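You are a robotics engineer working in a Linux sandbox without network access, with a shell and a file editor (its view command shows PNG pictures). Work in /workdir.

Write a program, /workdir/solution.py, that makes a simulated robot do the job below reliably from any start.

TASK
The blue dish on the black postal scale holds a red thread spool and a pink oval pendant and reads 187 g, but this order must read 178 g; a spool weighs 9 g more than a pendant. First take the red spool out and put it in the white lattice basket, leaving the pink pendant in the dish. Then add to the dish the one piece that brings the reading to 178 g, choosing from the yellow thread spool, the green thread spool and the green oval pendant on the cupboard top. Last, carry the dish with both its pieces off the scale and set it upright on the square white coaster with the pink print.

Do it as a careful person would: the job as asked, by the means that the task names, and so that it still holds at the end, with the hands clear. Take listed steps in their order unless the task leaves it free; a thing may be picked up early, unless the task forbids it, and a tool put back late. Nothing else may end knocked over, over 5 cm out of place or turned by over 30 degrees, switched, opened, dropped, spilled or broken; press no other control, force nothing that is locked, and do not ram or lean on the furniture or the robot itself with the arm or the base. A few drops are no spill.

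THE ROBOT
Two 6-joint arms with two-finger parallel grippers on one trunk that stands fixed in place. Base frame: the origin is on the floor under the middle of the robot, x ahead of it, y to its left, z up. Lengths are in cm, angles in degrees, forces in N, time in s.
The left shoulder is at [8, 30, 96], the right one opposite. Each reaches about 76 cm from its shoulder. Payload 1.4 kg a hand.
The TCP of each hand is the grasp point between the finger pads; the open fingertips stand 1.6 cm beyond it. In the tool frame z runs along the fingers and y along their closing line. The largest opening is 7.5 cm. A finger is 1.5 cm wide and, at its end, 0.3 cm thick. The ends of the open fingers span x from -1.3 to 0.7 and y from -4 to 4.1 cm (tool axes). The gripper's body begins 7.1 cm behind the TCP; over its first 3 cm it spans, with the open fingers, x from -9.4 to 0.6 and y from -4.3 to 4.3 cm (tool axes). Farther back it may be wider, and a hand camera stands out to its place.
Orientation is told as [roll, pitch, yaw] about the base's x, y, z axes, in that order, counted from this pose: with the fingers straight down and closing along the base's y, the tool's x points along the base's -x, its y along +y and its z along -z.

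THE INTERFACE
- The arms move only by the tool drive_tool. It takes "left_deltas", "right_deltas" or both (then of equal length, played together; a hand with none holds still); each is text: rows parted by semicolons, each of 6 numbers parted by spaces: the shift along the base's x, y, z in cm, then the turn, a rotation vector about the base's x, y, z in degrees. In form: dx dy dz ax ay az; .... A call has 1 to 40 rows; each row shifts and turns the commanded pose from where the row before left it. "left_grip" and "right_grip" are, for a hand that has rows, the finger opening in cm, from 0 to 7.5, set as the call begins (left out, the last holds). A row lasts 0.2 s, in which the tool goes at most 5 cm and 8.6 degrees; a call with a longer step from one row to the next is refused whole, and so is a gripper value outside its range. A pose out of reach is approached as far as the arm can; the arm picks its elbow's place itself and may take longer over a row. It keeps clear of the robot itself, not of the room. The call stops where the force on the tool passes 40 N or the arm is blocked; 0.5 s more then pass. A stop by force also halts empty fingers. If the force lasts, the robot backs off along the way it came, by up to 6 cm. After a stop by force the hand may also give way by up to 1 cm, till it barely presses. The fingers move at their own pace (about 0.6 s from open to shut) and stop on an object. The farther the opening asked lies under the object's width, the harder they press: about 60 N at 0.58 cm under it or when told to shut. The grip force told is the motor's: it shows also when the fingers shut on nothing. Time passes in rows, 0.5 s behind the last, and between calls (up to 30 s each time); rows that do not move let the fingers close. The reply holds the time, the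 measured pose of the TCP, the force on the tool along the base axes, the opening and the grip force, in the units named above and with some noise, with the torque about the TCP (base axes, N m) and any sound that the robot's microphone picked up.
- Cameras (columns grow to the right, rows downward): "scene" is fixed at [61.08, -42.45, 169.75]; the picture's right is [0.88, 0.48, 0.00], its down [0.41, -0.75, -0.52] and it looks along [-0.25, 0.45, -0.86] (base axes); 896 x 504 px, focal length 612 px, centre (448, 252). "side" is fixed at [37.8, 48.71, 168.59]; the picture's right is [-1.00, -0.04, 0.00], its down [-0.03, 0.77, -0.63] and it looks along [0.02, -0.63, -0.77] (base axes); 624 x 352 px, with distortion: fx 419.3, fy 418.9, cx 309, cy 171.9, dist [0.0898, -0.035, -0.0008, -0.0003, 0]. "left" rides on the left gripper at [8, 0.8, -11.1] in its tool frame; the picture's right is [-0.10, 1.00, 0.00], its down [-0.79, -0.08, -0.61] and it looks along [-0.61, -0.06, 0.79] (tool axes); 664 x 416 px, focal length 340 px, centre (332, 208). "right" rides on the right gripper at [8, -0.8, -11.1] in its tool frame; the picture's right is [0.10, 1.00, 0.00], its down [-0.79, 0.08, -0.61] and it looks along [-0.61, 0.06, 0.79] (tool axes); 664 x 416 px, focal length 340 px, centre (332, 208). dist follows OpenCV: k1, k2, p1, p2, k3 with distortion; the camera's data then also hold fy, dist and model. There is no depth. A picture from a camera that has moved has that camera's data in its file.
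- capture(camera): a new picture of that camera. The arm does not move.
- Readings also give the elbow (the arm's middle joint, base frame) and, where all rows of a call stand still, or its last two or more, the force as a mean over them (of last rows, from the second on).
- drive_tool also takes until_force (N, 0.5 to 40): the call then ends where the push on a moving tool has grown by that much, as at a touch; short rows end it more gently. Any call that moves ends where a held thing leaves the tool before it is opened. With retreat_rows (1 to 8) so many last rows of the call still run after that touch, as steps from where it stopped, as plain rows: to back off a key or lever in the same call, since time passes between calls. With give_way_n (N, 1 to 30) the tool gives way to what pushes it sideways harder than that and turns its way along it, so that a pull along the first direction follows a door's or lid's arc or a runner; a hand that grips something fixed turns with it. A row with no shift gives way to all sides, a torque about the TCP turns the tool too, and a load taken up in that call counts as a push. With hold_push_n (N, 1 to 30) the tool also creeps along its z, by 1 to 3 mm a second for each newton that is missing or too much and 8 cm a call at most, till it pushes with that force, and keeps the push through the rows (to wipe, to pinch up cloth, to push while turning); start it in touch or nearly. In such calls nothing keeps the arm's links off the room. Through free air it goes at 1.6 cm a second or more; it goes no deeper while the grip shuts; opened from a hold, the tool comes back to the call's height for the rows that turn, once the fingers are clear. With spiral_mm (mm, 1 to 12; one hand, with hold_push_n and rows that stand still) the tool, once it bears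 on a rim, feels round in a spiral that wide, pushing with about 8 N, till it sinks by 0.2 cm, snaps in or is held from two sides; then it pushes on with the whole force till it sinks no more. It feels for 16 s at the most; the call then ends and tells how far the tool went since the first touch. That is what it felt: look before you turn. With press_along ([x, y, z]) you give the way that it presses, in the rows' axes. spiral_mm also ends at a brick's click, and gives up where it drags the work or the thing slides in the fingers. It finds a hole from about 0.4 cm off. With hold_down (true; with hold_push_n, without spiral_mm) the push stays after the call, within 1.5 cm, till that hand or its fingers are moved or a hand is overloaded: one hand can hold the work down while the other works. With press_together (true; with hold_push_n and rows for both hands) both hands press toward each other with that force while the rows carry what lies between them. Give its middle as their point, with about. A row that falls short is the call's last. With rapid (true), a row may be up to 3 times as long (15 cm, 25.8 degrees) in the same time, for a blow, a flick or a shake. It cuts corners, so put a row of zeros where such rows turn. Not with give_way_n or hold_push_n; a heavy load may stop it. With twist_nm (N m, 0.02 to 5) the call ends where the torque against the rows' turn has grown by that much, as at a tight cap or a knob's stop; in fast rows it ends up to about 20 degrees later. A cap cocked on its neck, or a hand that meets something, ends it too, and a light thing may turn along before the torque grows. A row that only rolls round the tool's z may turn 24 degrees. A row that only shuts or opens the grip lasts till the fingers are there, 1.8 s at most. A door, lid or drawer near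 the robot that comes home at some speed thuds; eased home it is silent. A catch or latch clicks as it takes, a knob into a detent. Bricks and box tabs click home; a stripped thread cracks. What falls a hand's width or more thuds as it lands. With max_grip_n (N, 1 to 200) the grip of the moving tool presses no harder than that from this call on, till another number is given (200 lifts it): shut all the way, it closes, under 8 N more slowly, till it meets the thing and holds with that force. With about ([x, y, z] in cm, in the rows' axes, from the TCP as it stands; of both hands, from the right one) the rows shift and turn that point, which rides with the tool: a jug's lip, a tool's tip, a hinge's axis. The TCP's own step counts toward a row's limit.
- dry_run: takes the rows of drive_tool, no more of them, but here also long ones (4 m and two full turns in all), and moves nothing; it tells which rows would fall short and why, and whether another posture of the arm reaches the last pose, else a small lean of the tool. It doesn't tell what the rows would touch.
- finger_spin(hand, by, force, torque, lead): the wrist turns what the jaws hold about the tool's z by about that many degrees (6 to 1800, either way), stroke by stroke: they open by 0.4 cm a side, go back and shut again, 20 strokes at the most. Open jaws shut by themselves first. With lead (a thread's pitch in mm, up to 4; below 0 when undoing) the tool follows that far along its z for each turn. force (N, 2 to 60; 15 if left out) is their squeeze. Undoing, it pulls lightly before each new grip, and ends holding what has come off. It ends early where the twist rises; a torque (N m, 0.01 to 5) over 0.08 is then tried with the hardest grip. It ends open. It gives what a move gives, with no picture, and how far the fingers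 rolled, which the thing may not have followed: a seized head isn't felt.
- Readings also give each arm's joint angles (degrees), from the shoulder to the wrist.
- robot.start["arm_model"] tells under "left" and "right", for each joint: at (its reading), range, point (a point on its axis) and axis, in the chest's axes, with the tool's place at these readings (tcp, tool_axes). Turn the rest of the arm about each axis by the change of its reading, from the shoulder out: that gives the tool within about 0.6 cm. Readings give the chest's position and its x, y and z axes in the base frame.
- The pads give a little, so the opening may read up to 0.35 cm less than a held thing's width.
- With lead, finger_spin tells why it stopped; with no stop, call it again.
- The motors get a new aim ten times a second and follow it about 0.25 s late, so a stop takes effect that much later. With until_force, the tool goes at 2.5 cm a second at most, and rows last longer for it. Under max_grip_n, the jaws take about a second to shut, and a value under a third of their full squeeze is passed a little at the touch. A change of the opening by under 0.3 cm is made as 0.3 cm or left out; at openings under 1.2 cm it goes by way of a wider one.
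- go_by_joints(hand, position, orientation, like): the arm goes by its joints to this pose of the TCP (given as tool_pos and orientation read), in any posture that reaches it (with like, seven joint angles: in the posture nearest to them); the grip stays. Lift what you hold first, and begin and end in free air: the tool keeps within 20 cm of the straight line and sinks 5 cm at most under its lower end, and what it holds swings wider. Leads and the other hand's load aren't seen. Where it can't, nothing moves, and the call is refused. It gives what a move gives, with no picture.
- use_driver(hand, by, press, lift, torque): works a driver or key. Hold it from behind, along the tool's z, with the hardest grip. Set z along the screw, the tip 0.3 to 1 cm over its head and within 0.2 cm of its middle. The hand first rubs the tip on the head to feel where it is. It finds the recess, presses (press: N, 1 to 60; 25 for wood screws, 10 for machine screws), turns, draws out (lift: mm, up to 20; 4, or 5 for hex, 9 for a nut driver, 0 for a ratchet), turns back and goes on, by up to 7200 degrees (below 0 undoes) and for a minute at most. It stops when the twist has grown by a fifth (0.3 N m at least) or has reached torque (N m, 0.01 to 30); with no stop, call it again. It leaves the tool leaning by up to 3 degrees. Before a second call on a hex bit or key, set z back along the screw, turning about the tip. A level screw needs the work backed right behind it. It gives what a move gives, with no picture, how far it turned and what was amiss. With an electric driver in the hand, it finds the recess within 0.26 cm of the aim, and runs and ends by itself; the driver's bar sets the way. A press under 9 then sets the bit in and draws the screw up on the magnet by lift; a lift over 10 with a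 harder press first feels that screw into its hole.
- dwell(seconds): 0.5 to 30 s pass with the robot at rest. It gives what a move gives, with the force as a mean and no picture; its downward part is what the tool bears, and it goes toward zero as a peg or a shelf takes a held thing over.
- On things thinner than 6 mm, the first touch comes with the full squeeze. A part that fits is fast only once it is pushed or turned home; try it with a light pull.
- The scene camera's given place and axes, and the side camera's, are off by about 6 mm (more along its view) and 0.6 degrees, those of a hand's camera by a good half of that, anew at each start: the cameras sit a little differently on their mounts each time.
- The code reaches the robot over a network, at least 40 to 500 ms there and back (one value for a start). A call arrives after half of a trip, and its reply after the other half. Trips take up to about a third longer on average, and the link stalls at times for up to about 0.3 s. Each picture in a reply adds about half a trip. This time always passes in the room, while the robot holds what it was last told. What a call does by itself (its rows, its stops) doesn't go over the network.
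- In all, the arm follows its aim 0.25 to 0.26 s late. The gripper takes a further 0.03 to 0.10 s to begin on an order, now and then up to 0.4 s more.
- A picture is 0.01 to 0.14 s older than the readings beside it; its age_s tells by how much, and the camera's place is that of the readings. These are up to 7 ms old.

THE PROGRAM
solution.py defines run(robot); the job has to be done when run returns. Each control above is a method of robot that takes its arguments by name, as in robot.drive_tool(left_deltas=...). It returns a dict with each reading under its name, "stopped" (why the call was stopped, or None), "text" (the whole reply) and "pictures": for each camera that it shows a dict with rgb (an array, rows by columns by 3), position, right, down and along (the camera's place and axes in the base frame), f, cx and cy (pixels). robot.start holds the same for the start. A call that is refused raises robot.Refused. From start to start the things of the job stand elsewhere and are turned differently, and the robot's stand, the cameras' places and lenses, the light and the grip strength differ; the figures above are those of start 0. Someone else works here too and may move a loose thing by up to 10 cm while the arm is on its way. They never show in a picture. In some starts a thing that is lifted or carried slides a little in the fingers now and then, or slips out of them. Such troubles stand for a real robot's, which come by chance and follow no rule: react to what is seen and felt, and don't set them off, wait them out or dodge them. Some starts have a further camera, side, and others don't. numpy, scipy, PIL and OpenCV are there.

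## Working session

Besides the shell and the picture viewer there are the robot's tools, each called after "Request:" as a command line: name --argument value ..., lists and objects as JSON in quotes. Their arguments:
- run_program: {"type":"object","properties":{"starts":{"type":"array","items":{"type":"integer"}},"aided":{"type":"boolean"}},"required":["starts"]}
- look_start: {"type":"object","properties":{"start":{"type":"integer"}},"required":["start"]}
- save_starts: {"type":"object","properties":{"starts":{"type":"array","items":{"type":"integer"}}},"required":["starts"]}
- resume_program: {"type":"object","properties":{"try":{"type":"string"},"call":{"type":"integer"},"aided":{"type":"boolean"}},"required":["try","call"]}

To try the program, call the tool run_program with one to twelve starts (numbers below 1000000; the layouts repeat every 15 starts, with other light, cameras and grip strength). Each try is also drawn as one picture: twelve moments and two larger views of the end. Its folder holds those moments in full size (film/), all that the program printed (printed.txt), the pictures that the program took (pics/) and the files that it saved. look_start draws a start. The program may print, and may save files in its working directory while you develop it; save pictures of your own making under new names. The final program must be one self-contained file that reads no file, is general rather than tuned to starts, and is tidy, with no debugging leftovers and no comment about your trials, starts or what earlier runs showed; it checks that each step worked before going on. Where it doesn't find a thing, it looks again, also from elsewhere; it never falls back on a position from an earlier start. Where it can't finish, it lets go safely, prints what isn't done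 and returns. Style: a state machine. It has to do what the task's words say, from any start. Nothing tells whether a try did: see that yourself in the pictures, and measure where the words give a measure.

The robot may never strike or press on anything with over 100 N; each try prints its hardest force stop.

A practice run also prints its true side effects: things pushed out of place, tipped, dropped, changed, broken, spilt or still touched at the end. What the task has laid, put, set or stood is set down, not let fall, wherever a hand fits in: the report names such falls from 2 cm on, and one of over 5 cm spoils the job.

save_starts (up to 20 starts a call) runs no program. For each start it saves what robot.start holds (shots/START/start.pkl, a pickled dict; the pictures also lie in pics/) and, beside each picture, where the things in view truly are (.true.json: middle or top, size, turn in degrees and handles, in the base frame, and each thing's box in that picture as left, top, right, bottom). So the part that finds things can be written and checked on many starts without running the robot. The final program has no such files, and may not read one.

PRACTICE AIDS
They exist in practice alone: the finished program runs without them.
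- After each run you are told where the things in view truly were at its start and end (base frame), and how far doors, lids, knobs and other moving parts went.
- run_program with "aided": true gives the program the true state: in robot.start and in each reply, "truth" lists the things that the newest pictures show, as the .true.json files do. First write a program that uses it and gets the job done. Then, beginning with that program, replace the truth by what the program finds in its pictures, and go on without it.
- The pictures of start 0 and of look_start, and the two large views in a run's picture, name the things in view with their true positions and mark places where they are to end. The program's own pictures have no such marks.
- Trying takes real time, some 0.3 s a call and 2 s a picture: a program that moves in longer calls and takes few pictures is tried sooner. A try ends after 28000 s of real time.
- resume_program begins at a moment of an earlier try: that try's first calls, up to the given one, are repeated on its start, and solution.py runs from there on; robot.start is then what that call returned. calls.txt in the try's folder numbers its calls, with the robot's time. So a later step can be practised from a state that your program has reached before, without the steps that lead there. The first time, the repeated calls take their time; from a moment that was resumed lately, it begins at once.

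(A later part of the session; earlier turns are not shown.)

```bash
cd /workdir && sed -n 520,576p dev/p1.py; sed -n 1,420p dev/p2.py
```

```text
    contours = kind.outline(100 * UP)
    points, out = (np.vstack([getattr(c, part) for c in contours]) for part in ("points", "out"))
    width, radius = contours[0].width, int(np.hypot(*points[:, :2].T).max() / cell) + 6
    xs, ys = (np.arange(low - radius * cell, high + radius * cell, cell) for low, high in area.T)
    plane = np.stack(np.broadcast_arrays(xs[:, None], ys, foot + points[0, 2]), axis=-1)
    uv = view.project(plane)
    flat, shows = view.sample(contours[0].channel, uv), view.shows(uv)
    if width:
        size = 2 * int(width / cell / 2) + 5
        flat = np.clip(cv2.morphologyEx(flat, cv2.MORPH_TOPHAT, np.ones((size, size))), 0, 0.2)
        strokes = ((0.0, 1.0), (-width - 0.5, -0.5), (width + 0.5, -0.5))
    else:
        flat = np.clip(flat, -0.6, 0.4)
        strokes = ((-0.3, 1.0), (0.4, -1.0))
    if shows.sum() < 100:
        return []
    flat = cv2.GaussianBlur(np.where(shows, flat, np.median(flat[shows])), (0, 0), 1.0)
    scores = []
    for angle in kind.turns:
        pattern = np.zeros((2 * radius + 1, 2 * radius + 1), np.float32)
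        for offset, weight in strokes:
            cells = ((points + offset * out) @ yaw(angle).T / cell).round().astype(int) + radius
            np.add.at(pattern, tuple(np.clip(cells[:, :2], 0, 2 * radius).T), weight)
        scores.append(cv2.matchTemplate(flat.astype(np.float32), pattern, cv2.TM_CCORR))
    score, angles = np.max(scores, axis=0), np.argmax(scores, axis=0)
    places = []
    for _ in range(count):
        i, j = np.unravel_index(score.argmax(), score.shape)
        places.append(upright([xs[i + radius], ys[j + radius], foot], kind.turns[angles[i, j]]))
        score[max(i - 4, 0):i + 5, max(j - 4, 0):j + 5] = -np.inf
    return places


def colour_places(view, kind, ground):
    """Upright poses under the patches that have a thing's colour and size, the largest first."""
    mask = cv2.morphologyEx(view.coloured(kind.hue), cv2.MORPH_OPEN, np.ones((2, 2)))
    _, _, stats, centres = cv2.connectedComponentsWithStats(mask)
    places = []
    for pixels, centre in zip(stats[1:, cv2.CC_STAT_AREA], centres[1:]):
        rise = max(kind.height / 2, 0.7)
        point = view.on_level(centre, TOP + 1 + rise)
        foot = ground(kind, point)
        point = view.on_level(centre, foot + rise)
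        size = pixels / view.pixels_per_cm(point) ** 2
        if pixels >= 10 and 0.6 < size < 20 and ((AREA[0] < point[:2]) & (point[:2] < AREA[1])).all():
            places.append((size, upright([*point[:2], foot])))
    return [pose for _, pose in sorted(places, key=lambda place: -place[0])]


def with_loop(view, pose):
    """A pendant's pose, turned so that its x points at the loop."""
    angles = np.arange(0, 360, 5)
    loop = ring(0.4, 0.0, 10) + LOOP_PLACE
    uv = view.project(pose.place(np.array([loop @ yaw(angle).T for angle in angles])))
    body = view.without(view.shape(pose.place(GREEN_PENDANT.hull * [1.03, 1.03, 1])))
    gold = np.where(body.shows(uv), view.sample("gold", uv), 0.08).mean(axis=1)
    return pose @ upright([0, 0, 0], angles[uniform_filter1d(gold, 3, mode="wrap").argmax()])


# ---------------------------------------------------------------------------- the arms

class Setback(Exception):
    """A step didn't work."""


def aimed(heading, tilt=0.0, roll=0.0):
    """A hand whose fingers point down, swung ahead by the tilt and to the left by the roll."""
    return yaw(heading) @ turn([roll, 0, 0]) @ turn([0, -tilt, 0]) @ np.diag([-1.0, 1.0, -1.0])


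def above(tool, rise):
    """The tool raised in the plane of its pads."""
    way = UP - tool.R[:, 1] * tool.R[2, 1]
    return tool.shifted(rise * way / way[2])


def angle_between(a, b):
    return float(np.linalg.norm(turn_vector(a.R @ b.R.T)))


class Chain:
    """An arm's joints."""

    def __init__(self, model, chest):
        moving = np.linalg.norm(model["axis"], axis=1) > 0.5
        self.home, self.limits = np.array(model["at"])[moving], np.array(model["range"])[moving]
        self.points = chest.place(np.array(model["point"])[moving])
        self.axes = unit(np.array(model["axis"])[moving]) @ chest.R.T
        self.tool = chest @ Pose(np.array(model["tcp"]), np.array(model["tool_axes"]).T)

    def forward(self, angles):
        """The tool's pose at these joint angles, and how it goes with each of them."""
        link, points, axes = upright([0, 0, 0]), [], []
        for point, axis, R in zip(self.points, self.axes,
                                  turn(self.axes * (angles - self.home)[:, None])):
            points.append(link.place(point))
            axes.append(link.R @ axis)
            link = link @ Pose(point - R @ point, R)
        tool = link @ self.tool
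        return tool, np.c_[np.radians(np.cross(axes, tool.p - points)), axes].T

    def reaches(self, goal, spare):
        """Whether the tool gets to the goal with so many degrees to spare in each joint."""
        angles, weights = self.home, np.repeat([1.0, 0.3], 3)
        for _ in range(20):
            tool, slopes = self.forward(angles)
            error = weights * np.r_[goal.p - tool.p, turn_vector(goal.R @ tool.R.T)]
            if np.linalg.norm(error) < 0.05:
                return bool((abs(angles - self.limits.mean(1)) < np.ptp(self.limits, axis=1) / 2
                             - spare).all())
            slopes = weights[:, None] * slopes
            step = np.linalg.solve(slopes.T @ slopes + 1e-4 * np.eye(6), slopes.T @ error)
            angles = angles + step * min(1.0, 25 / abs(step).max())
        return False


TRAVEL = TOP + 13.0             # the TCP's height when an empty hand goes from place to place
FOLDED = 20.0                   # its distance from the arm's foot when the arm is parked
TOUCH = 20.0                    # N, well beyond the joints' friction


class Arm:
    """One arm. Its poses are the readings, corrected by what its camera has shown."""

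    def __init__(self, robot, side):
        start = robot.start
        self.robot, self.side = robot, side
        chest = Pose(np.array(start["chest position"]), np.array(start["chest axes"]).T)
        self.chain = Chain(start["arm_model"][side], chest)
        self.base = self.chain.points[0] * [1, 1, 0]
        self._take(start)
        self.twist, self.rise, self.trued = np.eye(3), 0.0, False
        self.wound = np.zeros(6)            # how far the command has run ahead on the way down
        self.fence = -np.inf                # the least y at which the hand works
        self.told_mount = self.reading.inverse() @ camera_of(start["pictures"][side])
        self.mount, self.mount_share = self.told_mount, 0.6
        self._find_fingers(start["pictures"][side])

    def _take(self, reply):
        angles = Rotation.from_euler("xyz", reply[f"{self.side}_orientation"], degrees=True)
        self.reading = Pose(np.array(reply[f"{self.side}_tool_pos"]), angles.as_matrix() @ aimed(0))
        self.opening = reply[f"{self.side}_grip_width"]

    def _find_fingers(self, picture):
        """Learn how the camera sits on the hand from where it sees the fingers."""
        view = View(picture)
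        seen = fit(view, lambda eye: finger_outline(self.opening),
                   view.camera @ self.told_mount.inverse(), [0.35] * 6, 0.9)
        if seen and seen.share > self.mount_share:
            self.mount, self.mount_share = seen.pose.inverse() @ view.camera, seen.share

    def azimuth(self, point):
        return bearing(point - self.base)

    def _error(self, point):
        facing = yaw(self.azimuth(point))
        return facing @ self.twist @ facing.T

    @property
    def tool(self):
        return self.reading.turned(self._error(self.reading.p)).shifted(self.rise * UP)

    def _as_read(self, pose):
        return pose.turned(self._error(pose.p).T).shifted(-self.rise * UP)

    def true_tilt(self, seen):
        """Learn the readings' error from a thing known to stand upright. Gives its new pose."""
        in_tool, facing = self.tool.inverse() @ seen, yaw(self.azimuth(self.reading.p))
        self.twist, self.trued = facing.T @ righting(seen.axis) @ facing @ self.twist, True
        return self.tool @ in_tool

    def true_height(self, seen, sunk):
        """Likewise from a thing that seems to have sunk so far into what it rests on."""
        self.rise += sunk
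        return seen.shifted(sunk * UP)

    def reaches(self, pose, spare=1.0):
        """Whether the arm gets to this pose with so many cm to spare."""
        farther = pose.shifted(spare * level(self.azimuth(pose.p)))
        return self.chain.reaches(self._as_read(farther), 3.0)

    def aloft(self, pose, z=TRAVEL):
        """The pose above this one, swung outward as far as the arm needs to get there."""
        across = level(self.azimuth(pose.p) - 90)
        for tilt in range(0, 31, 3):
            raised = pose.at_height(max(z, pose.p[2])).turned(turn(tilt * across))
            if self.reaches(raised):
                return raised
        return pose.at_height(max(z, pose.p[2])).shifted(-3 * level(self.azimuth(pose.p)))

    def look(self):
        picture = self.robot.capture(camera=self.side)["pictures"][self.side]
        self.reading = camera_of(picture) @ self.told_mount.inverse()
        if self.opening > WIDE - 0.2 and self.mount_share < 0.9:
            self._find_fingers(picture)
        return View(picture, self.tool @ self.mount).without_hand(self.tool, self.opening)

    def _drive(self, rows, opening=None, **options):
        options[f"{self.side}_deltas"] = "; ".join(" ".join(f"{v:.4f}" for v in row) for row in rows)
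        if opening is not None and abs(opening - self.opening) > 0.3:
            options[f"{self.side}_grip"] = opening
        reply = self.robot.drive_tool(**options)
        self._take(reply)
        return reply["stopped"]

    def _way(self, pose):
        """The shift and turn from the present reading to this one."""
        return np.r_[pose.p - self.reading.p, turn_vector(pose.R @ self.reading.R.T)]

    @staticmethod
    def _rows(way, pace):
        """Rows that go this way, starting and ending slowly."""
        length = max(np.linalg.norm(way[:3]), np.linalg.norm(way[3:]) / 2)
        count = int(np.clip(np.ceil(np.pi / 2 * length / pace), 1, 40))
        shares = np.sin(np.pi * (np.arange(count) + 0.5) / count)
        return np.outer(shares / shares.sum(), way)

    def go(self, goal, pace=3.5, opening=None):
        way, self.wound = self._way(self._as_read(goal)) - self.wound, np.zeros(6)
        stopped = self._drive(self._rows(way, pace), opening)
        if stopped:
            raise Setback(f"the {self.side} arm was stopped: {stopped}")

    def settle(self, goal, pace=2.5):
        """Go to the goal, and make up for what the joints' friction leaves undone."""
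        for _ in range(4):
            self.go(goal, pace)
            if np.linalg.norm(self.tool.p - goal.p) < 0.6:
                return
        if np.linalg.norm(self.tool.p - goal.p) > 1.5:
            raise Setback(f"the {self.side} arm fell short")

    def lower(self, start, goal, finest=0.4):
        """Come down this line in steps, each of which makes up for the drift of the last.

        It ends early where the hand or its load comes to rest on something.
        """
        stalls = 0
        while stalls < 3 and self.tool.p[2] > goal.p[2] + finest / 2:
            z = self.tool.p[2]
            step = np.clip((z - goal.p[2]) / 2, finest, 3.0)
            here, there = (start.toward(goal, share) for share in np.interp(
                [z, z - step], [goal.p[2], start.p[2] + 1e-6], [1.0, 0.0]))
            aim = self._as_read(there.shifted(0.3 * (self.tool.p - here.p)).at_height(z - step))
            stopped = self._drive(self._rows(self._way(aim), 1.0), until_force=TOUCH)
            if stopped and "force" not in stopped:
                raise Setback(f"the {self.side} arm was stopped: {stopped}")
            stalls = stalls + 1 if self.tool.p[2] > z - step / 4 else 0
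            self.wound = np.zeros(6) if stopped else self.wound + self._way(aim)

    def ease(self):
        """Stop pressing on what the hand has come to rest on."""
        if np.linalg.norm(self.wound[:3]) > 0.6:
            self.go(self.tool, pace=1.0)

    def grip(self, opening):
        self._drive(np.zeros((1, 6)), opening)

    def climb(self):
        if self.tool.p[2] < TRAVEL - 1.5:
            self.go(self.aloft(self.tool), pace=2.5)

    def _folded(self, azimuth):
        return Pose(self.base + FOLDED * level(azimuth) + TRAVEL * UP, aimed(azimuth, 22))

    @property
    def parked(self):
        return gap(self.tool.p, self.base) < FOLDED + 2

    def travel(self, goal, opening=None):
        """Go there at travelling height. A folded arm first swings round to face the goal."""
        self.climb()
        if self.parked:
            self.go(self._folded(self.azimuth(goal.p)))
        self.go(goal, opening=opening)

    def leave_start(self):
        """Draw the right hand back from the cupboard before it rises, as a lamp hangs above it."""
        if self.side == "right":
            self.go(self._folded(0).at_height(self.tool.p[2] + 1.5))
        self.park()

    def park(self):
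        self.climb()
        for azimuth in (self.azimuth(self.tool.p), 0 if self.side == "right" else 15):
            if gap(self.tool.p, self._folded(azimuth).p) > 2:
                self.go(self._folded(azimuth), opening=WIDE)

    def viewpoint(self, target):
        """A pose from which the camera looks down on the target about as steeply as it can."""
        ray = turn([0, -21, 0]) @ UP
        options = []
        for spin in (0,) if self.side == "right" else (0, 45, 90):
            for outward in range(0, 50, 4):
                azimuth = self.azimuth(target)
                R = turn(outward * level(azimuth - 90)) @ aimed(azimuth + spin, spin / 6)
                eye, down = R @ self.mount.p, R @ ray
                spot = eye + down * (target[2] - TRAVEL - eye[2]) / down[2]
                options.append((lean(-down) + spin / 7, Pose(target - spot, R)))
        return self.cheapest(options)

    def cheapest(self, options, rise=0.0, onward=lambda pose: [pose], spares=(1.3, 0.3)):
        """Of (cost, pose) options, the cheapest that the arm reaches, also from so far above.

        It has to reach one of the poses that it may go on to from there, too.
        """
        poses = [pose for _, pose in sorted(options, key=lambda option: option[0])
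                 if pose.p[1] > self.fence]
        for spare in spares:
            for pose in poses:
                if (self.reaches(pose.shifted(rise * UP), spare) and self.reaches(pose, spare)
                        and any(self.reaches(later, spare) for later in onward(pose))):
                    return pose
        raise Setback(f"the {self.side} arm doesn't reach there")


# ---------------------------------------------------------------------------- the cupboard top

BEARERS = (SCALE, COASTER, BASKET, DISH)            # each may stand on those before it
PENDANTS = (GREEN_PENDANT, PINK_PENDANT)


class World:
    """Where the things were last seen."""

    def __init__(self):
        self.poses = {}
        self.handled = set()        # the things that have been lifted

    def top(self, kind, points, margin=0.0):
        pose = self.poses[kind]
        local = (points - pose.p) @ yaw(bearing(pose.R[:, 0]))
        return pose.p[2] + kind.top(local[..., 0], local[..., 1], margin)

    def covers(self, kind, point, margin=0.0):
        return kind in self.poses and np.isfinite(self.top(kind, point, margin))

    def encloses(self, bearer, point):
        """Whether the point is inside the bearer's wall. Outside the dish's, it is under the rim."""
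        return self.covers(bearer, point, -1.2 if bearer is DISH else -BASKET_WALL)

    def holds(self, bearer, kind):
        return kind in self.poses and self.encloses(bearer, self.poses[kind].place(kind.middle))

    def is_near(self, bearer, kind, margin):
        return self.covers(bearer, self.poses[kind].p, margin)

    def ground(self, kind, point, margin=0.0):
        """The height at which a thing would rest at this place."""
        if kind is DISH and SCALE not in self.poses:
            return TOP + SCALE.floor
        below = BEARERS[:BEARERS.index(kind)] if kind in BEARERS else BEARERS
        return max([TOP] + [self.poses[bearer].p[2] + bearer.floor for bearer in below
                            if self.covers(bearer, point, margin)])

    def contents(self, bearer):
        return [kind for kind in self.poses
                if bearer in (DISH, BASKET) and kind not in BEARERS and self.holds(bearer, kind)]

    def put(self, kind, pose):
        """Note a thing's new pose. What it holds goes along."""
        for piece in self.contents(kind):
            old = self.poses[kind]
            swing = (bearing(pose.R[:, 0]) - bearing(old.R[:, 0]) + 90) % 180 - 90
            change = upright(pose.p, swing if kind is BASKET else 0) @ upright(old.p).inverse()
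            self.poses[piece] = change @ self.poses[piece]
        self.poses[kind] = pose
        if kind is DISH:
            self.poses.setdefault(SCALE, upright(pose.p).at_height(TOP))

    def lowest(self, places, shape, kinds, margin):
        """How low a shape's origin can come down at each of these places."""
        points = places[:, None] + shape
        tops = np.full(points.shape[:2], TOP)
        for kind in kinds:
            tops = np.maximum(tops, self.top(kind, points, margin))
        return (tops - shape[:, 2]).max(axis=1)

    def besides(self, kind):
        return [other for other in self.poses if other is not kind and other not in self.contents(kind)]


def around(point, reach):
    return point[:2] + np.array([[-reach], [reach]])


def scattered(poses):
    """The poses, and more of them around the first."""
    return poses + [pose.shifted(offset) for pose in poses[:1] for offset in ring(1.6, 0, 6)]


def lying(pose):
    return 55 < lean(pose.axis) < 125


def tumbled_spools(place):
    """The poses of a spool that leans or lies on its side at this place."""
    return [pinned(SPOOL.middle, place.p + rise * UP, yaw(angle) @ turn([0, tilt, 0]))
            for tilt, rise, angles in ((0, 2.15, [0]), (35, 2.4, range(0, 360, 60)),
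                                       (90, 1.5, range(0, 180, 30)))
            for angle in angles]


def at_rest(kind, pose):
    """The pose made exactly upright or level, if it nearly is."""
    off = lean(pose.axis)
    excess = off if off < 5 else off - 90 if abs(off - 90) < 9 else 0.0
    level_out = turn(unit(np.cross(pose.axis, UP)) * excess)
    return pinned(kind.middle, pose.place(kind.middle), level_out @ pose.R)


def underside(kind, pose):
    return pose.place(kind.hull)[:, 2].min()


def along_ray(view, kind, pose, foot):
    """The pose slid along the camera's ray till the thing rests at this height."""
    ray = pose.place(kind.height * UP) - view.camera.p
    return pose.shifted(ray * (foot - underside(kind, pose)) / ray[2])


class Eyes:
    """Finds things in pictures and notes them in the world."""

    def __init__(self, robot, world):
        self.robot, self.world = robot, world
        self.cameras = [name for name in ("scene", "side") if name in robot.start["pictures"]]
        self.hints = {}

    def fixed_views(self):
        for name in self.cameras:
            yield View(self.robot.capture(camera=name)["pictures"][name])

    def from_afar(self, view, kind):
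        """The pose of a large thing in a fixed camera's picture, or None."""
        foot = TOP + (SCALE.height if kind is DISH else 0)
        seen = best_fit(view, kind, outline_places(view, kind, foot, AREA),
                        [3, 3, 2, 0.6, 0.6, 10], 0.7, least_shown=0.6)
        if seen:
            pose = seen.pose.turned(righting(seen.pose.axis))
            return along_ray(view, kind, pose, self.world.ground(kind, pose.p))
        return None

    def survey(self):
        """Note the large things, and where the small ones seem to be."""
        found, self.hints = set(), {}
        for view in self.fixed_views():
            for kind in BEARERS:
                pose = None if kind in found else self.from_afar(view, kind)
                if pose:
                    self.world.put(kind, pose)
                    found.add(kind)
            for kind in (SPOOL, *PENDANTS):
                back = self._face_down(view, kind)
                places = colour_places(view, kind, self.world.ground)[:3]
                self.hints.setdefault(kind, []).extend(places + [back.pose] if back else places)

    def _large_fit(self, view, kind, doubt, least_shown):
        """Fit a large thing where it was last seen or, failing that, anywhere in the picture."""
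        known, near = self.world.poses.get(kind), None
        if known:
            seeds = [known] + outline_places(view, kind, known.p[2], around(known.p, 4))
            near = best_fit(view, kind, scattered(seeds), doubt, 1.0, least_shown)
            if kind is SCALE or near and near.share > 0.75:
                return near
        for foot in (TOP + SCALE.floor, TOP) if kind is DISH else (TOP,):
            area = around(view.on_level(view.centre - [0, 80], foot), 22)
            far = best_fit(view, kind, scattered(outline_places(view, kind, foot, area)), doubt, 1.0, 0.55)
            if far and far.share > 0.75:
                return far
        return near

    def _sight_large(self, arm, view, kind, least_shown):
        rise, tilt = (0.5, 1.5) if arm.trued else (1.2, 4.0)
        seen = self._large_fit(view, kind, [2, 2, rise, tilt, tilt, 10], least_shown)
        if kind is DISH and arm.trued and not (seen and seen.share > 0.7):
            aslant = self._large_fit(view, kind, [2, 2, 1.5, 12, 12, 10], least_shown)
```

```bash
cd /workdir && sed -n 420,984p dev/p2.py
```

```text
            aslant = self._large_fit(view, kind, [2, 2, 1.5, 12, 12, 10], least_shown)
            if aslant and lean(aslant.pose.axis) > 6 and (not seen or aslant.share > seen.share + 0.15):
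                return aslant.pose
        if not seen:
            return None
        feet = [self.world.ground(kind, seen.pose.p, margin) for margin in (-1.5, 1.5)]
        foot = min(feet, key=lambda z: abs(z - seen.pose.p[2]))
        if kind is SCALE or seen.shown < 0.55 or seen.share < 0.7:
            return along_ray(view, kind, seen.pose.turned(righting(seen.pose.axis)), foot)
        pose = arm.true_tilt(seen.pose)
        return arm.true_height(pose, foot - pose.p[2])

    def _small_fit(self, view, kind, near):
        """Fit a small thing that rests flat or, failing that, in any way."""
        world, known = self.world, self.world.poses.get(kind)
        if kind.hue:
            places = colour_places(view, kind, world.ground)
        else:
            basket = world.poses[BASKET].p
            places = outline_places(view, kind, basket[2] + BASKET_FLOOR, around(basket, 4.5))
        places = [pose for pose in places[:4] + [known] * bool(known) + self.hints.get(kind, [])[:2]
                  if near is None or gap(pose.p, near) < 14]
        flat = best_fit(view, kind, places, [2, 2, 0.25, 1, 1, 20], 0.7)
        if not kind.hue or flat and flat.share > 0.7:
            return flat
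        if kind is SPOOL:
            places += [pose for place in scattered(places[:3]) for pose in tumbled_spools(place)]
        fallen = best_fit(view, kind, places, [2, 2, 0.7, 12, 12, 20], 0.7, pivot=kind.middle)
        return fallen if not flat or fallen and fallen.merit > flat.merit + 0.15 else flat

    def _face_down(self, view, kind):
        """A pendant that was handled may show its back: a disc that is gold, with no gold round it."""
        if kind not in PENDANTS or kind not in self.world.handled:
            return None
        gold = view.coloured(PENDANT_BACK.hue)
        for place in colour_places(view, PENDANT_BACK, self.world.ground)[:5]:
            rise, tilt = (0.7, 12) if self.world.covers(DISH, place.p) else (0.25, 1.5)
            seen = best_fit(view, PENDANT_BACK, [place], [2, 2, rise, tilt, tilt, 20], 0.7, 0.55)
            if seen:
                disc, beyond = (view.shape(seen.pose.place(PENDANT_BACK.hull * [size, size, 1]))
                                & (view.hidden == 0) for size in (1.0, 1.7))
                if gold[disc > 0].mean() > 0.8 and gold[beyond > disc].mean() < 0.15:
                    return seen
        return None

    def _sight_small(self, arm, view, kind, least_shown, near):
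        seen, world = self._small_fit(view, kind, near) or self._face_down(view, kind), self.world
        if not seen or seen.shown < least_shown:
            return None
        pose = at_rest(kind, seen.pose)
        pose = with_loop(view, pose) if kind in PENDANTS else pose
        middle = pose.place(kind.middle)
        if kind in TAPES:
            return along_ray(view, kind, pose, world.ground(kind, middle))
        sunk = world.ground(kind, middle) - underside(kind, pose)
        if near is None and abs(sunk) < 1 and not any(world.covers(b, middle) for b in (DISH, BASKET)):
            return arm.true_height(pose, sunk)
        return pose

    def sight(self, arm, view, kind, least_shown=0.45, near=None):
        """Find a thing in a hand's view, note it, and true the arm by it."""
        view.camera = arm.tool @ arm.mount
        if kind is not DISH and DISH in self.world.poses:
            view = view.without_dish(self.world.poses[DISH], look_into=kind not in BEARERS)
        if kind in BEARERS:
            pose = self._sight_large(arm, view, kind, least_shown)
        else:
            pose = self._sight_small(arm, view, kind, least_shown, near)
        if pose:
            self.world.put(kind, pose)
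        return bool(pose)

    def sight_neighbours(self, arm, view, kind):
        """Note what stands near a thing and could be in the hand's way."""
        place = self.world.poses[kind].p
        if kind not in BEARERS and not self.world.holds(DISH, kind) and self.world.is_near(SCALE, kind, 6.0):
            self.sight(arm, view, SCALE)
        for other in (PINK_PENDANT,) if self.world.holds(DISH, kind) else SPARE_SPOOLS:
            self.sight(arm, view, other, near=place)

    def in_goal(self, arm, view, errand):
        """Whether a patch of the thing's colour, or else its outline, shows inside its goal."""
        return (any(self.world.encloses(errand.goal, place.p)
                    for place in colour_places(view, errand.thing, self.world.ground))
                or self.sight(arm, view, errand.thing) and self.world.holds(errand.goal, errand.thing))


# ---------------------------------------------------------------------------- grasps

PAD = np.array([-0.1, 0.0, 0.8])            # the middle between the pads, in the tool frame


def spool_grasps(pose, azimuth):
    middle = pose.place(SPOOL.middle)
    if not lying(pose):
        neck = middle + (SPOOL_HEIGHT / 2 - 0.85) * np.sign(pose.axis[2]) * pose.axis
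        return [(abs(tilt - 32) / 10 + abs(swing) / 15 + 8 * abs(level(azimuth + swing + 90) @ pose.axis),
                 pinned(PAD, neck, aimed(azimuth + swing, tilt)))
                for swing in range(-45, 46, 15) for tilt in range(12, 49, 4)]
    grasps = []
    for quarter in range(4):                # the odd ones take it by its ends
        heading = bearing(pose.axis) + 90 * quarter
        cost = abs((heading - azimuth + 180) % 360 - 180) / 60 + quarter % 2
        grasps += [(cost + abs(tilt - 10) / 20 + abs(roll) / 12,
                    pinned(PAD, middle, aimed(heading, tilt, roll))) for tilt in range(-10, 46, 5)
                   for roll in ((0,) if quarter % 2 else range(-30, 31, 10))]
    return grasps


def pendant_grasps(pose, azimuth):
    grasps = []
    for swing in range(-90, 91, 10):
        off_loop = abs((azimuth + swing - bearing(pose.R[:, 0])) % 180 - 90)
        for tilt in range(0, 41, 4):
            grasp = pinned([0, 0, 1.25], pose.p, aimed(azimuth + swing, tilt))
            tips = grasp.place(finger_points(FINGER[:1, 0]))[:, 2].min()
            grasps.append((abs(tilt - 8) / 10 + abs(swing) / 30 + max(0, 45 - off_loop) / 3,
                           grasp.shifted((pose.p[2] - tips) * UP)))
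    return grasps


def dish_grasps(pose, azimuth):
    depth, grasps = 1.9, []
    radius = DISH_RIM - DISH_WALL / 2 - depth * np.tan(np.radians(DISH_SLOPE))
    for swing in range(-100, 21, 10):
        inward = azimuth + swing - bearing(pose.R[:, 0])
        wall = -radius * level(inward) + (DISH_HEIGHT - depth) * UP
        for tilt in (16, 24, 32, 40):
            grasps.append((abs(swing + 20) / 20 + tilt / 10,
                           pose @ pinned(PAD, wall, aimed(inward + 90, tilt, -DISH_SLOPE))))
    return grasps


@dataclass(frozen=True, eq=False)
class Errand:
    thing: Kind
    goal: Kind
    grasps: Callable        # (thing's pose, the arm's azimuth) -> (cost, tool pose) options
    thinnest: float         # the least opening of fingers that hold it
    room: float             # by which they open wider than the thing to go round it
    slack: float            # and to let it go
    standoff: float         # height above the grasp from which the hand comes straight down
    spots: np.ndarray       # where it may be set, in the goal's frame
    swings: tuple           # turns about the vertical between grasp and release

    def span(self, pose, grasp):
        """How wide the thing is between the fingers."""
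        return 1.0 if self.thing is DISH else np.ptp(grasp.local(pose.place(self.thing.hull))[:, 1])

    def opening(self, pose, grasp):
        return min(self.span(pose, grasp) + self.room, WIDE)

    def __str__(self):
        return f"the {self.thing.name} {'on' if self.goal is COASTER else 'in'} the {self.goal.name}"


DISH_SPOTS = np.vstack([ring(radius, 0, 24) for radius in np.arange(0.25, 2.6, 0.25)])
FILLINGS = tuple(Errand(kind, DISH, pendant_grasps, 2.8, 2.0, 0.95, 2.5,
                        DISH_SPOTS, range(-120, 121, 10)) for kind in PENDANTS)
ERRANDS = (
    Errand(SPOOL, BASKET, spool_grasps, 2.0, 1.4, 1.05, 3.0,
           grid(*(BASKET_HALF - BASKET_WALL - SPOOL_RADIUS - 0.05), 0.1), range(-60, 61, 10)),
    FILLINGS[0],
    Errand(DISH, COASTER, dish_grasps, 0.15, 3.0, 3.0, 3.5,
           np.zeros((1, 3)), range(-24, 25, 6)))


def plan_grasp(world, arm, errand):
    """The grasp that keeps the open hand best clear of everything else."""
    pose, others, options = world.poses[errand.thing], world.besides(errand.thing), []
    for cost, grasp in errand.grasps(pose, arm.azimuth(pose.p)):
        hand = hand_points(errand.opening(pose, grasp))
        lifts = np.array([world.lowest(grasp.p[None], hand @ grasp.R.T, others, margin)[0]
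                          for margin in (0.1, 0.4, 0.7, 1.0)]) - grasp.p[2]
        if lifts[0] < 0.6:
            options.append((cost + np.clip(lifts - 0.05, 0, 1) @ [8, 3, 2, 1],
                            grasp.shifted(max(0, lifts[0] - 0.2) * UP)))
    if errand.thing is not DISH:
        return arm.cheapest(options, errand.standoff)
    hover = world.poses[errand.goal].p + (errand.standoff + errand.goal.floor) * UP
    return arm.cheapest(options, errand.standoff, lambda grasp: [
        upright(hover, swing) @ grasp.shifted(-pose.p) for swing in errand.swings[1:-1]],
        spares=(3.0, 2.0, 1.0, 0.3))


def plan_release(world, arm, errand, held, attitude, earlier):
    """The tool pose that sets the held thing lowest and freest in its goal.

    held: the thing's pose in the tool frame; attitude: its orientation when it was at rest;
    earlier: the last plan, if any, which isn't given up for a trifle.
    """
    goal = world.poses[errand.goal]
    contents = [kind for kind in world.contents(errand.goal) if kind is not errand.thing]
    azimuth, spots = arm.azimuth(goal.p), goal.place(errand.spots)
    middle = held.place(errand.thing.middle)
    body, hand = held.place(errand.thing.hull) - middle, hand_points(arm.opening + errand.slack) - middle
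    hand = hand[hand[:, 2] > -6]
    tippable = errand.thing in PENDANTS or lying(Pose(spots[0], attitude))
    options = []
    for swing in errand.swings:
        for tip in range(0, 41, 5) if tippable else (0,):
            R = turn(tip * level(azimuth - 90)) @ yaw(swing) @ attitude @ held.R.T
            askew = abs((bearing(R[:, 1]) - 90 - azimuth + 180) % 360 - 180)
            if errand.thing is not DISH and (askew > 45 or not arm.reaches(
                    Pose(goal.p - 2 * level(azimuth) + 3 * UP, R))):
                continue
            walls = world.lowest(spots, body @ R.T, [errand.goal], 0.0)
            heights = [np.maximum(walls, world.lowest(spots, body @ R.T, contents, margin))
                       for margin in np.arange(-0.1, 0.6, 0.1)]
            crowding = np.minimum(heights - heights[0], 1.0).mean(axis=0)
            costs = 2 * heights[0] + crowding + 0.02 * np.linalg.norm(errand.spots, axis=1)
            best = np.argsort(costs)[:60]
            fingers = world.lowest(spots[best], hand @ R.T, world.besides(errand.thing), 0.15)
            rest = np.maximum(heights[0][best], fingers)
            costs = costs[best] + 3 * (rest - heights[0][best]) + tip / 60
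            costs += abs(swing) / 30 if errand.thing is DISH else askew / 150
            options += [(costs[k], Pose(np.r_[spots[best[k], :2], rest[k]] - R @ middle, R))
                        for k in np.argsort(costs)[:12]]
    if earlier:
        options = [(cost + gap(pose.p, earlier.p) / 20 + angle_between(pose, earlier) / 100, pose)
                   for cost, pose in options]
    return arm.cheapest(options, errand.standoff)


# ---------------------------------------------------------------------------- the job

class State(Enum):
    SURVEY = auto()         # park the arms and look from the fixed cameras
    CHOOSE = auto()         # take the next errand and the arm for it
    CHECK = auto()          # look at its goal from close by: is the thing there?
    SEARCH = auto()         # find the thing
    APPROACH = auto()       # bring the hand above it
    GRASP = auto()          # take hold of it and lift it
    CARRY = auto()          # bring it above the goal
    RELEASE = auto()        # set it down
    RECOVER = auto()        # after a setback: empty the hand safely
    FINISH = auto()
    END = auto()


SWEEP = [np.array([x, y, TOP]) for x in (53, 39) for y in (0, 14, -15, 28)]
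SETBACKS = 10               # that are borne before giving up
LAMP_SIDE = 6.0             # farther than this to the right of the basket, the lamp is in the arm's way


class Job:
    def __init__(self, robot):
        self.robot, self.world = robot, World()
        self.eyes = Eyes(robot, self.world)
        self.arms = [Arm(robot, side) for side in ("right", "left")]
        self.arm, self.todo = self.arms[0], list(ERRANDS)
        self.checked_with = self.grasp = self.release = self.held = self.attitude = None
        self.setbacks = self.rounds = 0
        self.started = self.placed = False

    @property
    def errand(self):
        return self.todo[0]

    def run(self):
        steps = {State.SURVEY: self.survey, State.CHOOSE: self.choose, State.CHECK: self.check,
                 State.SEARCH: self.search, State.APPROACH: self.approach, State.GRASP: self.take,
                 State.CARRY: self.carry, State.RELEASE: self.set_down,
                 State.RECOVER: self.recover, State.FINISH: self.finish}
        state = State.SURVEY
        while state is not State.END:
            try:
                state = steps[state]()
            except (Setback, self.robot.Refused) as setback:
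                print(f"{state.name}: {setback}")
                self.setbacks += 1
                state = State.RECOVER if self.setbacks < SETBACKS + 3 else State.END
        for errand in self.todo:
            print(f"Not done: {errand}.")

    # -- looking

    def use_arm_for(self, *points):
        """Take the arm that has to reach least far, but don't change arms for a trifle."""
        self.arm = min(self.arms, key=lambda arm: max(gap(arm.base, p) for p in points)
                       - 2 * (arm is self.arm))
        for arm in self.arms:
            if arm is not self.arm:
                arm.park()

    def see(self, kind, view=None):
        """Whether the hand's camera finds this thing. What it stands in is noted first."""
        view = view or self.arm.look()
        for bearer in (DISH, BASKET) if kind not in BEARERS else ():
            if self.world.holds(bearer, kind):
                self.eyes.sight(self.arm, view, bearer)
        return self.eyes.sight(self.arm, view, kind)

    def look_at(self, point):
        self.arm.travel(self.arm.viewpoint(point), opening=WIDE)
        return self.arm.look()

    def find(self, kind):
        """Look at each place where the thing may be, then all over the top."""
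        known = [self.world.poses[kind]] if kind in self.world.poses else []
        places = [pose.p + kind.middle for pose in known + self.eyes.hints.get(kind, [])] + SWEEP
        for k, place in enumerate(places):
            if all(gap(place, tried) > 3 for tried in places[:k]):
                if gap(self.arm.base, place) > 60:
                    self.use_arm_for(place)
                try:
                    view = self.look_at(place)
                except Setback:
                    continue
                if self.see(kind, view):
                    return
        raise Setback(f"the {kind.name} wasn't found")

    def again(self, state):
        """Repeat a step because a thing has moved, but not for ever."""
        self.rounds += 1
        if self.rounds > 6:
            raise Setback(f"the hand doesn't come into line for {self.errand}")
        return state

    def done(self):
        self.todo.pop(0)
        return State.CHOOSE

    def holding(self):
        return self.held is not None and self.arm.opening > 0.15

    def see_held(self, view):
        """Note how the thing sits in the fingers, and return the view without it."""
        arm, thing = self.arm, self.errand.thing
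        if not self.holding():
            raise Setback(f"the {thing.name} isn't in the fingers")
        doubts = ((0.2, 4, 0.8), (0.6, 10, 1.5)) if thing is DISH else ((0.03, 0.5, 0.15), (0.5, 8, 0.8))
        for shift, tilt, reach in doubts:
            seen = best_fit(view, thing, [arm.tool @ self.held], [shift] * 3 + [tilt] * 3, reach,
                            least_shown=0.2, pivot=self.held.local(PAD))
            if seen:
                self.held = arm.tool.inverse() @ seen.pose
                break
        self.world.put(thing, arm.tool @ self.held)
        return view.without(view.shape((arm.tool @ self.held).place(thing.hull)))

    def see_goal(self, least_shown):
        """Look at the held thing and past it. Tells whether the goal shows."""
        view, goal = self.see_held(self.arm.look()), self.errand.goal
        if not self.eyes.sight(self.arm, view, goal, least_shown):
            return False
        for kind in self.world.contents(goal):
            if kind is not self.errand.thing:
                self.eyes.sight(self.arm, view, kind, least_shown=0.6)
        return True

    # -- the states

    def survey(self):
        for arm in self.arms:
            if self.started:
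                arm.park()
            else:
                arm.leave_start()
        self.started = True
        self.eyes.survey()
        if BASKET in self.world.poses:
            self.arms[0].fence = self.world.poses[BASKET].p[1] - LAMP_SIDE
        return State.CHOOSE

    def choose(self):
        if not self.todo:
            return State.FINISH
        world, thing, goal = self.world, self.errand.thing, self.errand.goal
        self.rounds = 0
        for kind in (DISH, goal):
            if kind not in world.poses:
                self.find(kind)
        seen = [world.poses[thing]] if thing in world.poses else self.eyes.hints[thing][:1]
        self.use_arm_for(world.poses[goal].p, *(pose.p for pose in seen))
        return State.CHECK

    def check(self):
        errand, world, arm = self.errand, self.world, self.arm
        shown = DISH if errand.thing is DISH and world.is_near(COASTER, DISH, 5.0) else errand.goal
        for _ in range(2):
            place = world.poses[shown].p + shown.middle
            view = self.look_at(place)
            if not self.see(shown, view):
                del world.poses[shown]
                raise Setback(f"the {shown.name} isn't where it was")
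            if gap(place, world.poses[shown].p) < 3:
                break
        placed, self.placed = self.placed, False
        if errand.thing in world.handled and (self.on_coaster(view) if errand.thing is DISH
                                              else self.eyes.in_goal(arm, view, errand)):
            return self.done()
        if placed:
            raise Setback(f"{errand} doesn't show")
        for kind in {BASKET: TAPES, DISH: (PINK_PENDANT,), COASTER: SPARE_SPOOLS}[errand.goal]:
            world.poses.pop(kind, None)
            self.eyes.sight(arm, view, kind, near=place)
        self.checked_with = arm
        return State.SEARCH

    def on_coaster(self, view):
        """Whether the dish stands on the coaster. Pieces that lie beside it become errands."""
        world = self.world
        self.eyes.sight(self.arm, view, COASTER, least_shown=0.55)
        dish = world.poses[DISH]
        for errand in FILLINGS:
            world.poses.pop(errand.thing, None)
            if (not self.eyes.in_goal(self.arm, view, errand) and errand.thing in world.poses
                    and errand not in self.todo):
                self.todo.append(errand)
        return gap(dish.p, world.poses[COASTER].p) < 1.8 and lean(dish.axis) < 6

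    def search(self):
        thing = self.errand.thing
        self.find(thing)
        if thing in self.world.handled and thing is not DISH and self.world.holds(self.errand.goal, thing):
            return self.done()
        return State.APPROACH

    def approach(self):
        errand, world = self.errand, self.world
        self.use_arm_for(world.poses[errand.thing].p, world.poses[errand.goal].p)
        if self.arm is not self.checked_with:
            return self.again(State.CHECK)
        arm = self.arm
        planned = plan_grasp(world, arm, errand)
        back = (TRAVEL - planned.p[2]) / planned.axis[2]
        arm.travel(arm.aloft(planned.shifted(back * planned.axis)),
                   opening=errand.opening(world.poses[errand.thing], planned))
        view = arm.look()
        if not self.see(errand.thing, view):
            raise Setback(f"the {errand.thing.name} isn't where it was")
        self.eyes.sight_neighbours(arm, view, errand.thing)
        self.grasp = plan_grasp(world, arm, errand)
        if gap(self.grasp.p, planned.p) > 3 or angle_between(self.grasp, planned) > 30:
            return self.again(State.APPROACH)
        arm.go(arm.aloft(above(self.grasp, errand.standoff)),
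               opening=errand.opening(world.poses[errand.thing], self.grasp))
        return State.GRASP

    def take(self):
        arm, errand, world = self.arm, self.errand, self.world
        thing = errand.thing
        for last in (False, True):
            hover = above(self.grasp, errand.standoff)
            if last:
                arm.lower(hover, self.grasp.shifted(-(0.6 if thing in PENDANTS else 0) * UP))
            else:
                arm.lower(arm.aloft(hover), hover, finest=1.0)
            before = world.poses[thing].place(thing.middle)
            seen = self.see(thing)
            self.grasp = self.grasp.shifted(world.poses[thing].place(thing.middle) - before)
            off = self.grasp.local(arm.tool.p if last else above(arm.tool, -errand.standoff).p)
            if not (seen or last) or (abs(off) > ([0.5, 0.6, 0.6] if last else 2.0)).any():
                arm.go(above(arm.tool, errand.standoff + 1), pace=1.5)
                return self.again(State.APPROACH)
        pose = world.poses[thing]
        self.attitude = pose.R if lying(pose) else righting(pose.axis) @ pose.R
        self.held = arm.tool.shifted(-off[1] * self.grasp.R[:, 1]).inverse() @ pose
        arm.grip(0.0)
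        if not errand.thinnest <= arm.opening <= errand.span(pose, self.grasp) + 0.5:
            self.let_go(errand.opening(pose, self.grasp))
            return self.again(State.APPROACH)
        self.grasp, self.release = arm.tool, None
        world.handled.add(thing)
        arm.go(arm.tool.shifted(errand.standoff * UP), pace=1.0)
        self.see_held(arm.look())
        return State.CARRY

    def entry(self):
        """Poses on the way down: clear of the goal's wall at its rim, then above the spot."""
        goal, resting = self.world.poses[self.errand.goal], self.release @ self.held
        depth = max(goal.p[2] + self.errand.goal.height - underside(self.errand.thing, resting), 3.0)
        inward = (goal.p - resting.p) * [1, 1, 0]
        inward *= min(1.0, 1.0 / (np.linalg.norm(inward) + 1e-6))
        return self.release.shifted(depth * UP + inward), self.release.shifted((depth - 1.7) * UP)

    def plan_release(self):
        self.release = plan_release(self.world, self.arm, self.errand, self.held, self.attitude,
                                    self.release)

    def carry_to(self, end):
        """Carry the held thing to above this pose, just high enough to clear all on the way."""
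        arm, thing = self.arm, self.errand.thing
        begin = arm.tool.turned(righting((arm.tool @ self.held).axis)) if thing is DISH else arm.tool
        shape = np.vstack([self.held.place(thing.hull), hand_points(arm.opening)])
        z = 1.5 + max(self.world.lowest(pose.p[None], shape @ pose.R.T, self.world.besides(thing), 1.5)[0]
                      for pose in (begin.toward(end, share) for share in np.linspace(0, 1, 16)))
        z, pace = max(z, end.p[2]), 1.5 if thing is DISH else 2.5
        for pose in (begin, end):
            arm.settle(pose.at_height(max(z, pose.p[2])) if thing is DISH else arm.aloft(pose, z), pace)

    def carry(self):
        self.plan_release()
        planned = self.release
        self.carry_to(self.entry()[0])
        if not self.see_goal(least_shown=0.25):
            goal = self.errand.goal
            places = (self.eyes.from_afar(view, goal) for view in self.eyes.fixed_views())
            pose = next((pose for pose in places if pose), None)
            if pose and gap(pose.p, self.world.poses[goal].p) > 3:
                self.world.put(goal, pose)
                return self.again(State.CARRY)
            if goal is not COASTER:
                raise Setback(f"the {goal.name} doesn't show past the hand")
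        self.plan_release()
        if gap(self.release.p, planned.p) > 3 or angle_between(self.release, planned) > 30:
            return self.again(State.CARRY)
        return State.RELEASE

    def set_down(self):
        arm, errand, world = self.arm, self.errand, self.world
        rim = self.entry()[0]
        arm.go(rim.at_height(arm.tool.p[2]), pace=1.5)
        arm.lower(rim, rim, finest=1.0)
        before = world.poses[errand.goal].p
        self.see_goal(least_shown=0.4)
        if gap(world.poses[errand.goal].p, before) > 1.5:
            return self.again(State.CARRY)
        self.plan_release()
        rim, inside = self.entry()
        if angle_between(rim, arm.tool) > 4 or gap(rim.p, arm.tool.p) > 0.7:
            arm.go(rim.at_height(arm.tool.p[2]), pace=1.5)
        arm.lower(rim, inside, finest=0.8)
        arm.lower(inside, self.release)
        self.let_go(arm.opening + errand.slack)
        self.placed = True
        return State.CHECK

    def let_go(self, opening):
        arm, errand = self.arm, self.errand
        arm.ease()
        self.world.put(errand.thing, arm.tool @ self.held)
        arm.grip(opening)
        self.held = None
        arm.go(above(arm.tool, errand.standoff + 1), pace=1.0)
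        arm.climb()

    def recover(self):
        """Put a held thing back or, if that has failed too, straight down."""
        arm, world = self.arm, self.world
        if self.held:
            thing, pose = self.errand.thing, arm.tool @ self.held
            fall = (underside(thing, pose) - world.ground(thing, pose.p)) * UP
            if self.holding():
                origin, self.grasp = self.grasp, None
                if origin:
                    self.carry_to(origin)
                spot = origin or arm.tool.shifted(-fall)
                arm.lower(spot, spot)
                self.let_go(arm.opening + self.errand.slack)
            else:
                world.put(thing, pose.shifted(-fall).turned(righting(pose.axis)))
        self.held, self.placed = None, False
        return State.SURVEY if self.setbacks < SETBACKS else State.FINISH

    def finish(self):
        for arm in self.arms:
            arm.park()
        return State.END


def run(robot):
    Job(robot).run()
```

```bash
cd /workdir && cat dev/hook.py; cat dev/lg.sh dev/sum.sh dev/ed.py dev/mont.py
```

```text
# ============================ DEV HOOK (not part of the final program)
import pickle, time
np.set_printoptions(precision=2, suppress=True, linewidth=200)
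_L = open("log.txt", "w"); _S = dict(n=0, truth={}, im=None, state="")
_D = []
def _log(*a): print(*a, file=_L, flush=True)
_NAMES = {"dish": "blue bead dish", "scale": "postal scale", "basket": "white basket", "coaster": "pink inked coaster", "red spool": "thread spool",
          "green pendant": "green resin pendant", "pink pendant": "pink resin pendant", "purple tape": "purple paper tape", "pink tape": "pink paper tape"}
class _Robot:
    def __init__(s, r): s.r = r; s.start = r.start; s.Refused = r.Refused; s.calls = 0
    def capture(s, camera):
        d = s.r.capture(camera=camera); s.calls += 1; _S["n"] += 1; _S["truth"] = d.get("truth") or []
        _S["name"] = "v%03d_%s" % (_S["n"], camera); _S["im"] = d["pictures"][camera]["rgb"].copy(); _S["cap"] = d
        _log("#%d capture" % s.calls, _S["name"]); return d
    def drive_tool(s, **k):
        d = s.r.drive_tool(**k); s.calls += 1; side = "left" if "left_deltas" in k else "right"
        rows = np.array([r.split() for r in k[side + "_deltas"].split(";")], float)
        _S["last"] = d
        _log("#%d t%.1f" % (s.calls, d["clock"]), side[0], len(rows), "d", rows.sum(0)[:3], "%.0fdeg" % np.linalg.norm(rows.sum(0)[3:]), "->", np.array(d[side + "_tool_pos"]), "F", d[side + "_force"], "w", d[side + "_grip_width"], d[side + "_grasp_force"],
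             {a: b for a, b in k.items() if "deltas" not in a} or "", d["stopped"] or "", [l for l in d["text"].split("\n") if "reach" in l or "sound" in l or "heard" in l] or "")
        return d
def _draw(view, kind, pose, col):
    for c in kind.outline(pose.local(view.camera.p)):
        uv = view.project(pose.place(c.points))
        for u in uv[view.shows(uv)]: cv2.circle(_S["im"], tuple((u * 16).astype(int).tolist()), 11, col, -1, cv2.LINE_AA, 4)
_best_fit = best_fit
def best_fit(view, kind, seeds, doubt, reach, least_shown=0.3, pivot=np.zeros(3)):
    r = _best_fit(view, kind, seeds, doubt, reach, least_shown, pivot)
    if r:
        _draw(view, kind, r.pose, (255, 255, 0)); m = r.pose.place(kind.middle)
        T = [t for t in _S["truth"] if t["name"] == _NAMES.get(kind.name)]
        t = min(T, key=lambda t: gap(np.array(t["centre"]), m)) if T else None
        _log("   fit", kind.name, r.pose.p, "lean %.1f share %.2f shown %.2f" % (lean(r.pose.axis), r.share, r.shown), *(("err", m - t["centre"], "true tilt", t["tilt"]) if t else ()))
    else:
        fs = [f for f in (fit(view, kind.outline, p, doubt, reach, pivot) for p in seeds) if f]; f = max(fs, key=lambda f: f.merit, default=None)
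        if f: _draw(view, kind, f.pose, (255, 0, 0))
        _log("   NOFIT", kind.name, len(seeds), *((f.pose.p, "share %.2f shown %.2f" % (f.share, f.shown)) if f else ()))
    im = _S["im"].copy(); cv2.putText(im, _S["name"] + " " + _S["state"], (4, 14), 0, 0.5, (0, 255, 255), 1)
    cv2.imwrite(_S["name"] + ".jpg", im[:, :, ::-1]); return r
_look = Arm.look
def _look2(self):
    v = _look(self); j = _S["job"]
    pickle.dump(dict(cap=_S["cap"], tool=(self.tool.p, self.tool.R), mount=(self.mount.p, self.mount.R), opening=self.opening, state=_S["state"], trued=self.trued,
                     held=j.held and (j.held.p, j.held.R), world={k.name: (p.p, p.R) for k, p in j.world.poses.items()}), open(_S["name"] + ".pkl", "wb"))
    return v
Arm.look = _look2
_true_h = Arm.true_height
def _true_h2(self, seen, sunk):
    r = _true_h(self, seen, sunk); _log("   twist", turn_vector(self.twist), "rise %.2f" % self.rise); return r
Arm.true_height = _true_h2
def _wrap(name):
    f = getattr(Job, name)
    def g(self):
        _S["state"] = name; _S["job"] = self; _log("==", name, self.todo[0] if self.todo else "", "cpu %.1f" % time.process_time())
        try: return f(self)
        except Exception as e: _log("!!", repr(e)); raise
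    setattr(Job, name, g)
for _n in "survey choose search approach take carry set_down check recover finish".split(): _wrap(_n)
def _say(f, tag):
    def g(world, arm, *a):
        p = f(world, arm, *a); _log("   plan", tag, p.p, "heading %.0f az %.0f lean %.0f" % (bearing(p.R[:, 1]) - 90, arm.azimuth(p.p), lean(-p.axis)),
                                    *(("held", a[1].p, turn_vector(a[1].R @ aimed(0)), "foot", (p @ a[1]).p - world.poses[a[0].goal].p) if len(a) > 1 else ())); return p
    return g
plan_grasp, plan_release = _say(plan_grasp, "grasp"), _say(plan_release, "release")
_lower = Arm.lower
def _lower2(self, start, goal, finest=0.4):
    _lower(self, start, goal, finest); _log("   lowered, off", self.tool.p - goal.p, "%.1fdeg" % angle_between(self.tool, goal))
Arm.lower = _lower2
_FAULTS = ()
def _faults(robot):
    rng = np.random.default_rng(int(abs(sum(robot.start["pictures"]["scene"]["position"])) * 1000)); left = set(_FAULTS); carry_to = Job.carry_to
    def dropping(self, end):
        thing, arm = self.errand.thing, self.arm
        if thing.name in left:
            left.discard(thing.name); share = rng.uniform(0, 0.8); z = max(arm.tool.p[2], end.p[2] + (0 if thing is DISH else 1.5))
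            arm.settle(arm.aloft(arm.tool, z)); mid = arm.aloft(arm.tool.toward(end, share).at_height(z), z)
            if thing is not DISH: mid = mid.turned(turn(rng.uniform(0, 30) * level(arm.azimuth(mid.p) - 90)))
            arm.settle(mid); arm.grip(arm.opening + 1.2); arm._drive(np.zeros((4, 6))); arm.grip(0.0); _log("!! DROPPED", thing.name, "%.2f" % share, arm.tool.p)
            raise Setback("dropped")
        return carry_to(self, end)
    Job.carry_to = dropping
def run(robot):
    _faults(robot)
    Job(_Robot(robot)).run()
#!/bin/sh
# lg.sh RUN : the log without drive lines (except stops)
grep -v '^#[0-9]* t' /workdir/runs/$1/log.txt | grep -v '^#[0-9]* capture' | grep -v '   twist' | cut -c1-170
grep 'stopped' /workdir/runs/$1/log.txt | cut -c1-260
#!/bin/sh
# sum.sh RUNPREFIX : one line per try: states passed, held poses, troubles
for r in /workdir/runs/$1*; do echo "$(basename $r): $(grep '^== ' $r/log.txt | cut -d' ' -f2 | cut -c1-3 | tr '\n' ' ')"; grep '^!!' $r/log.txt | cut -c1-200
echo "   $(grep 'plan release' $r/log.txt | sed 's/.*held \(\[[^]]*\]\).*/\1/' | tr -s ' ' | tr '\n' ' ' | cut -c1-230)"; done
class Ed:
    def __init__(s,f): s.f='/workdir/dev/'+f;s.s=open(s.f).read()
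    def rep(s,a,b):
        assert s.s.count(a)==1,(a,s.s.count(a));s.s=s.s.replace(a,b)
    def between(s,a,b,new):
        assert s.s.count(a)==1,(a,s.s.count(a));i=s.s.index(a);j=s.s.index(b,i+1);s.s=s.s[:i]+new+s.s[j:]
    def save(s): open(s.f,'w').write(s.s)
import sys,pickle,glob
from PIL import Image,ImageDraw
def load(f):
    if f.endswith('.pkl'):
        d=pickle.load(open(f,'rb'));return Image.fromarray(list(d['pictures'].values())[0]['rgb'])
    return Image.open(f).convert('RGB')
out=sys.argv[1];cols=int(sys.argv[2]);fs=sys.argv[3:]
w,h=664,416
if cols>3: w,h=498,312
W=Image.new('RGB',(w*cols,h*((len(fs)+cols-1)//cols)))
for i,f in enumerate(fs):
    im=load(f);im.thumbnail((w,h),Image.LANCZOS);ImageDraw.Draw(im).text((3,3),f[-34:],fill=(255,255,0));W.paste(im,(i%cols*w,i//cols*h))
W.save(out)
```

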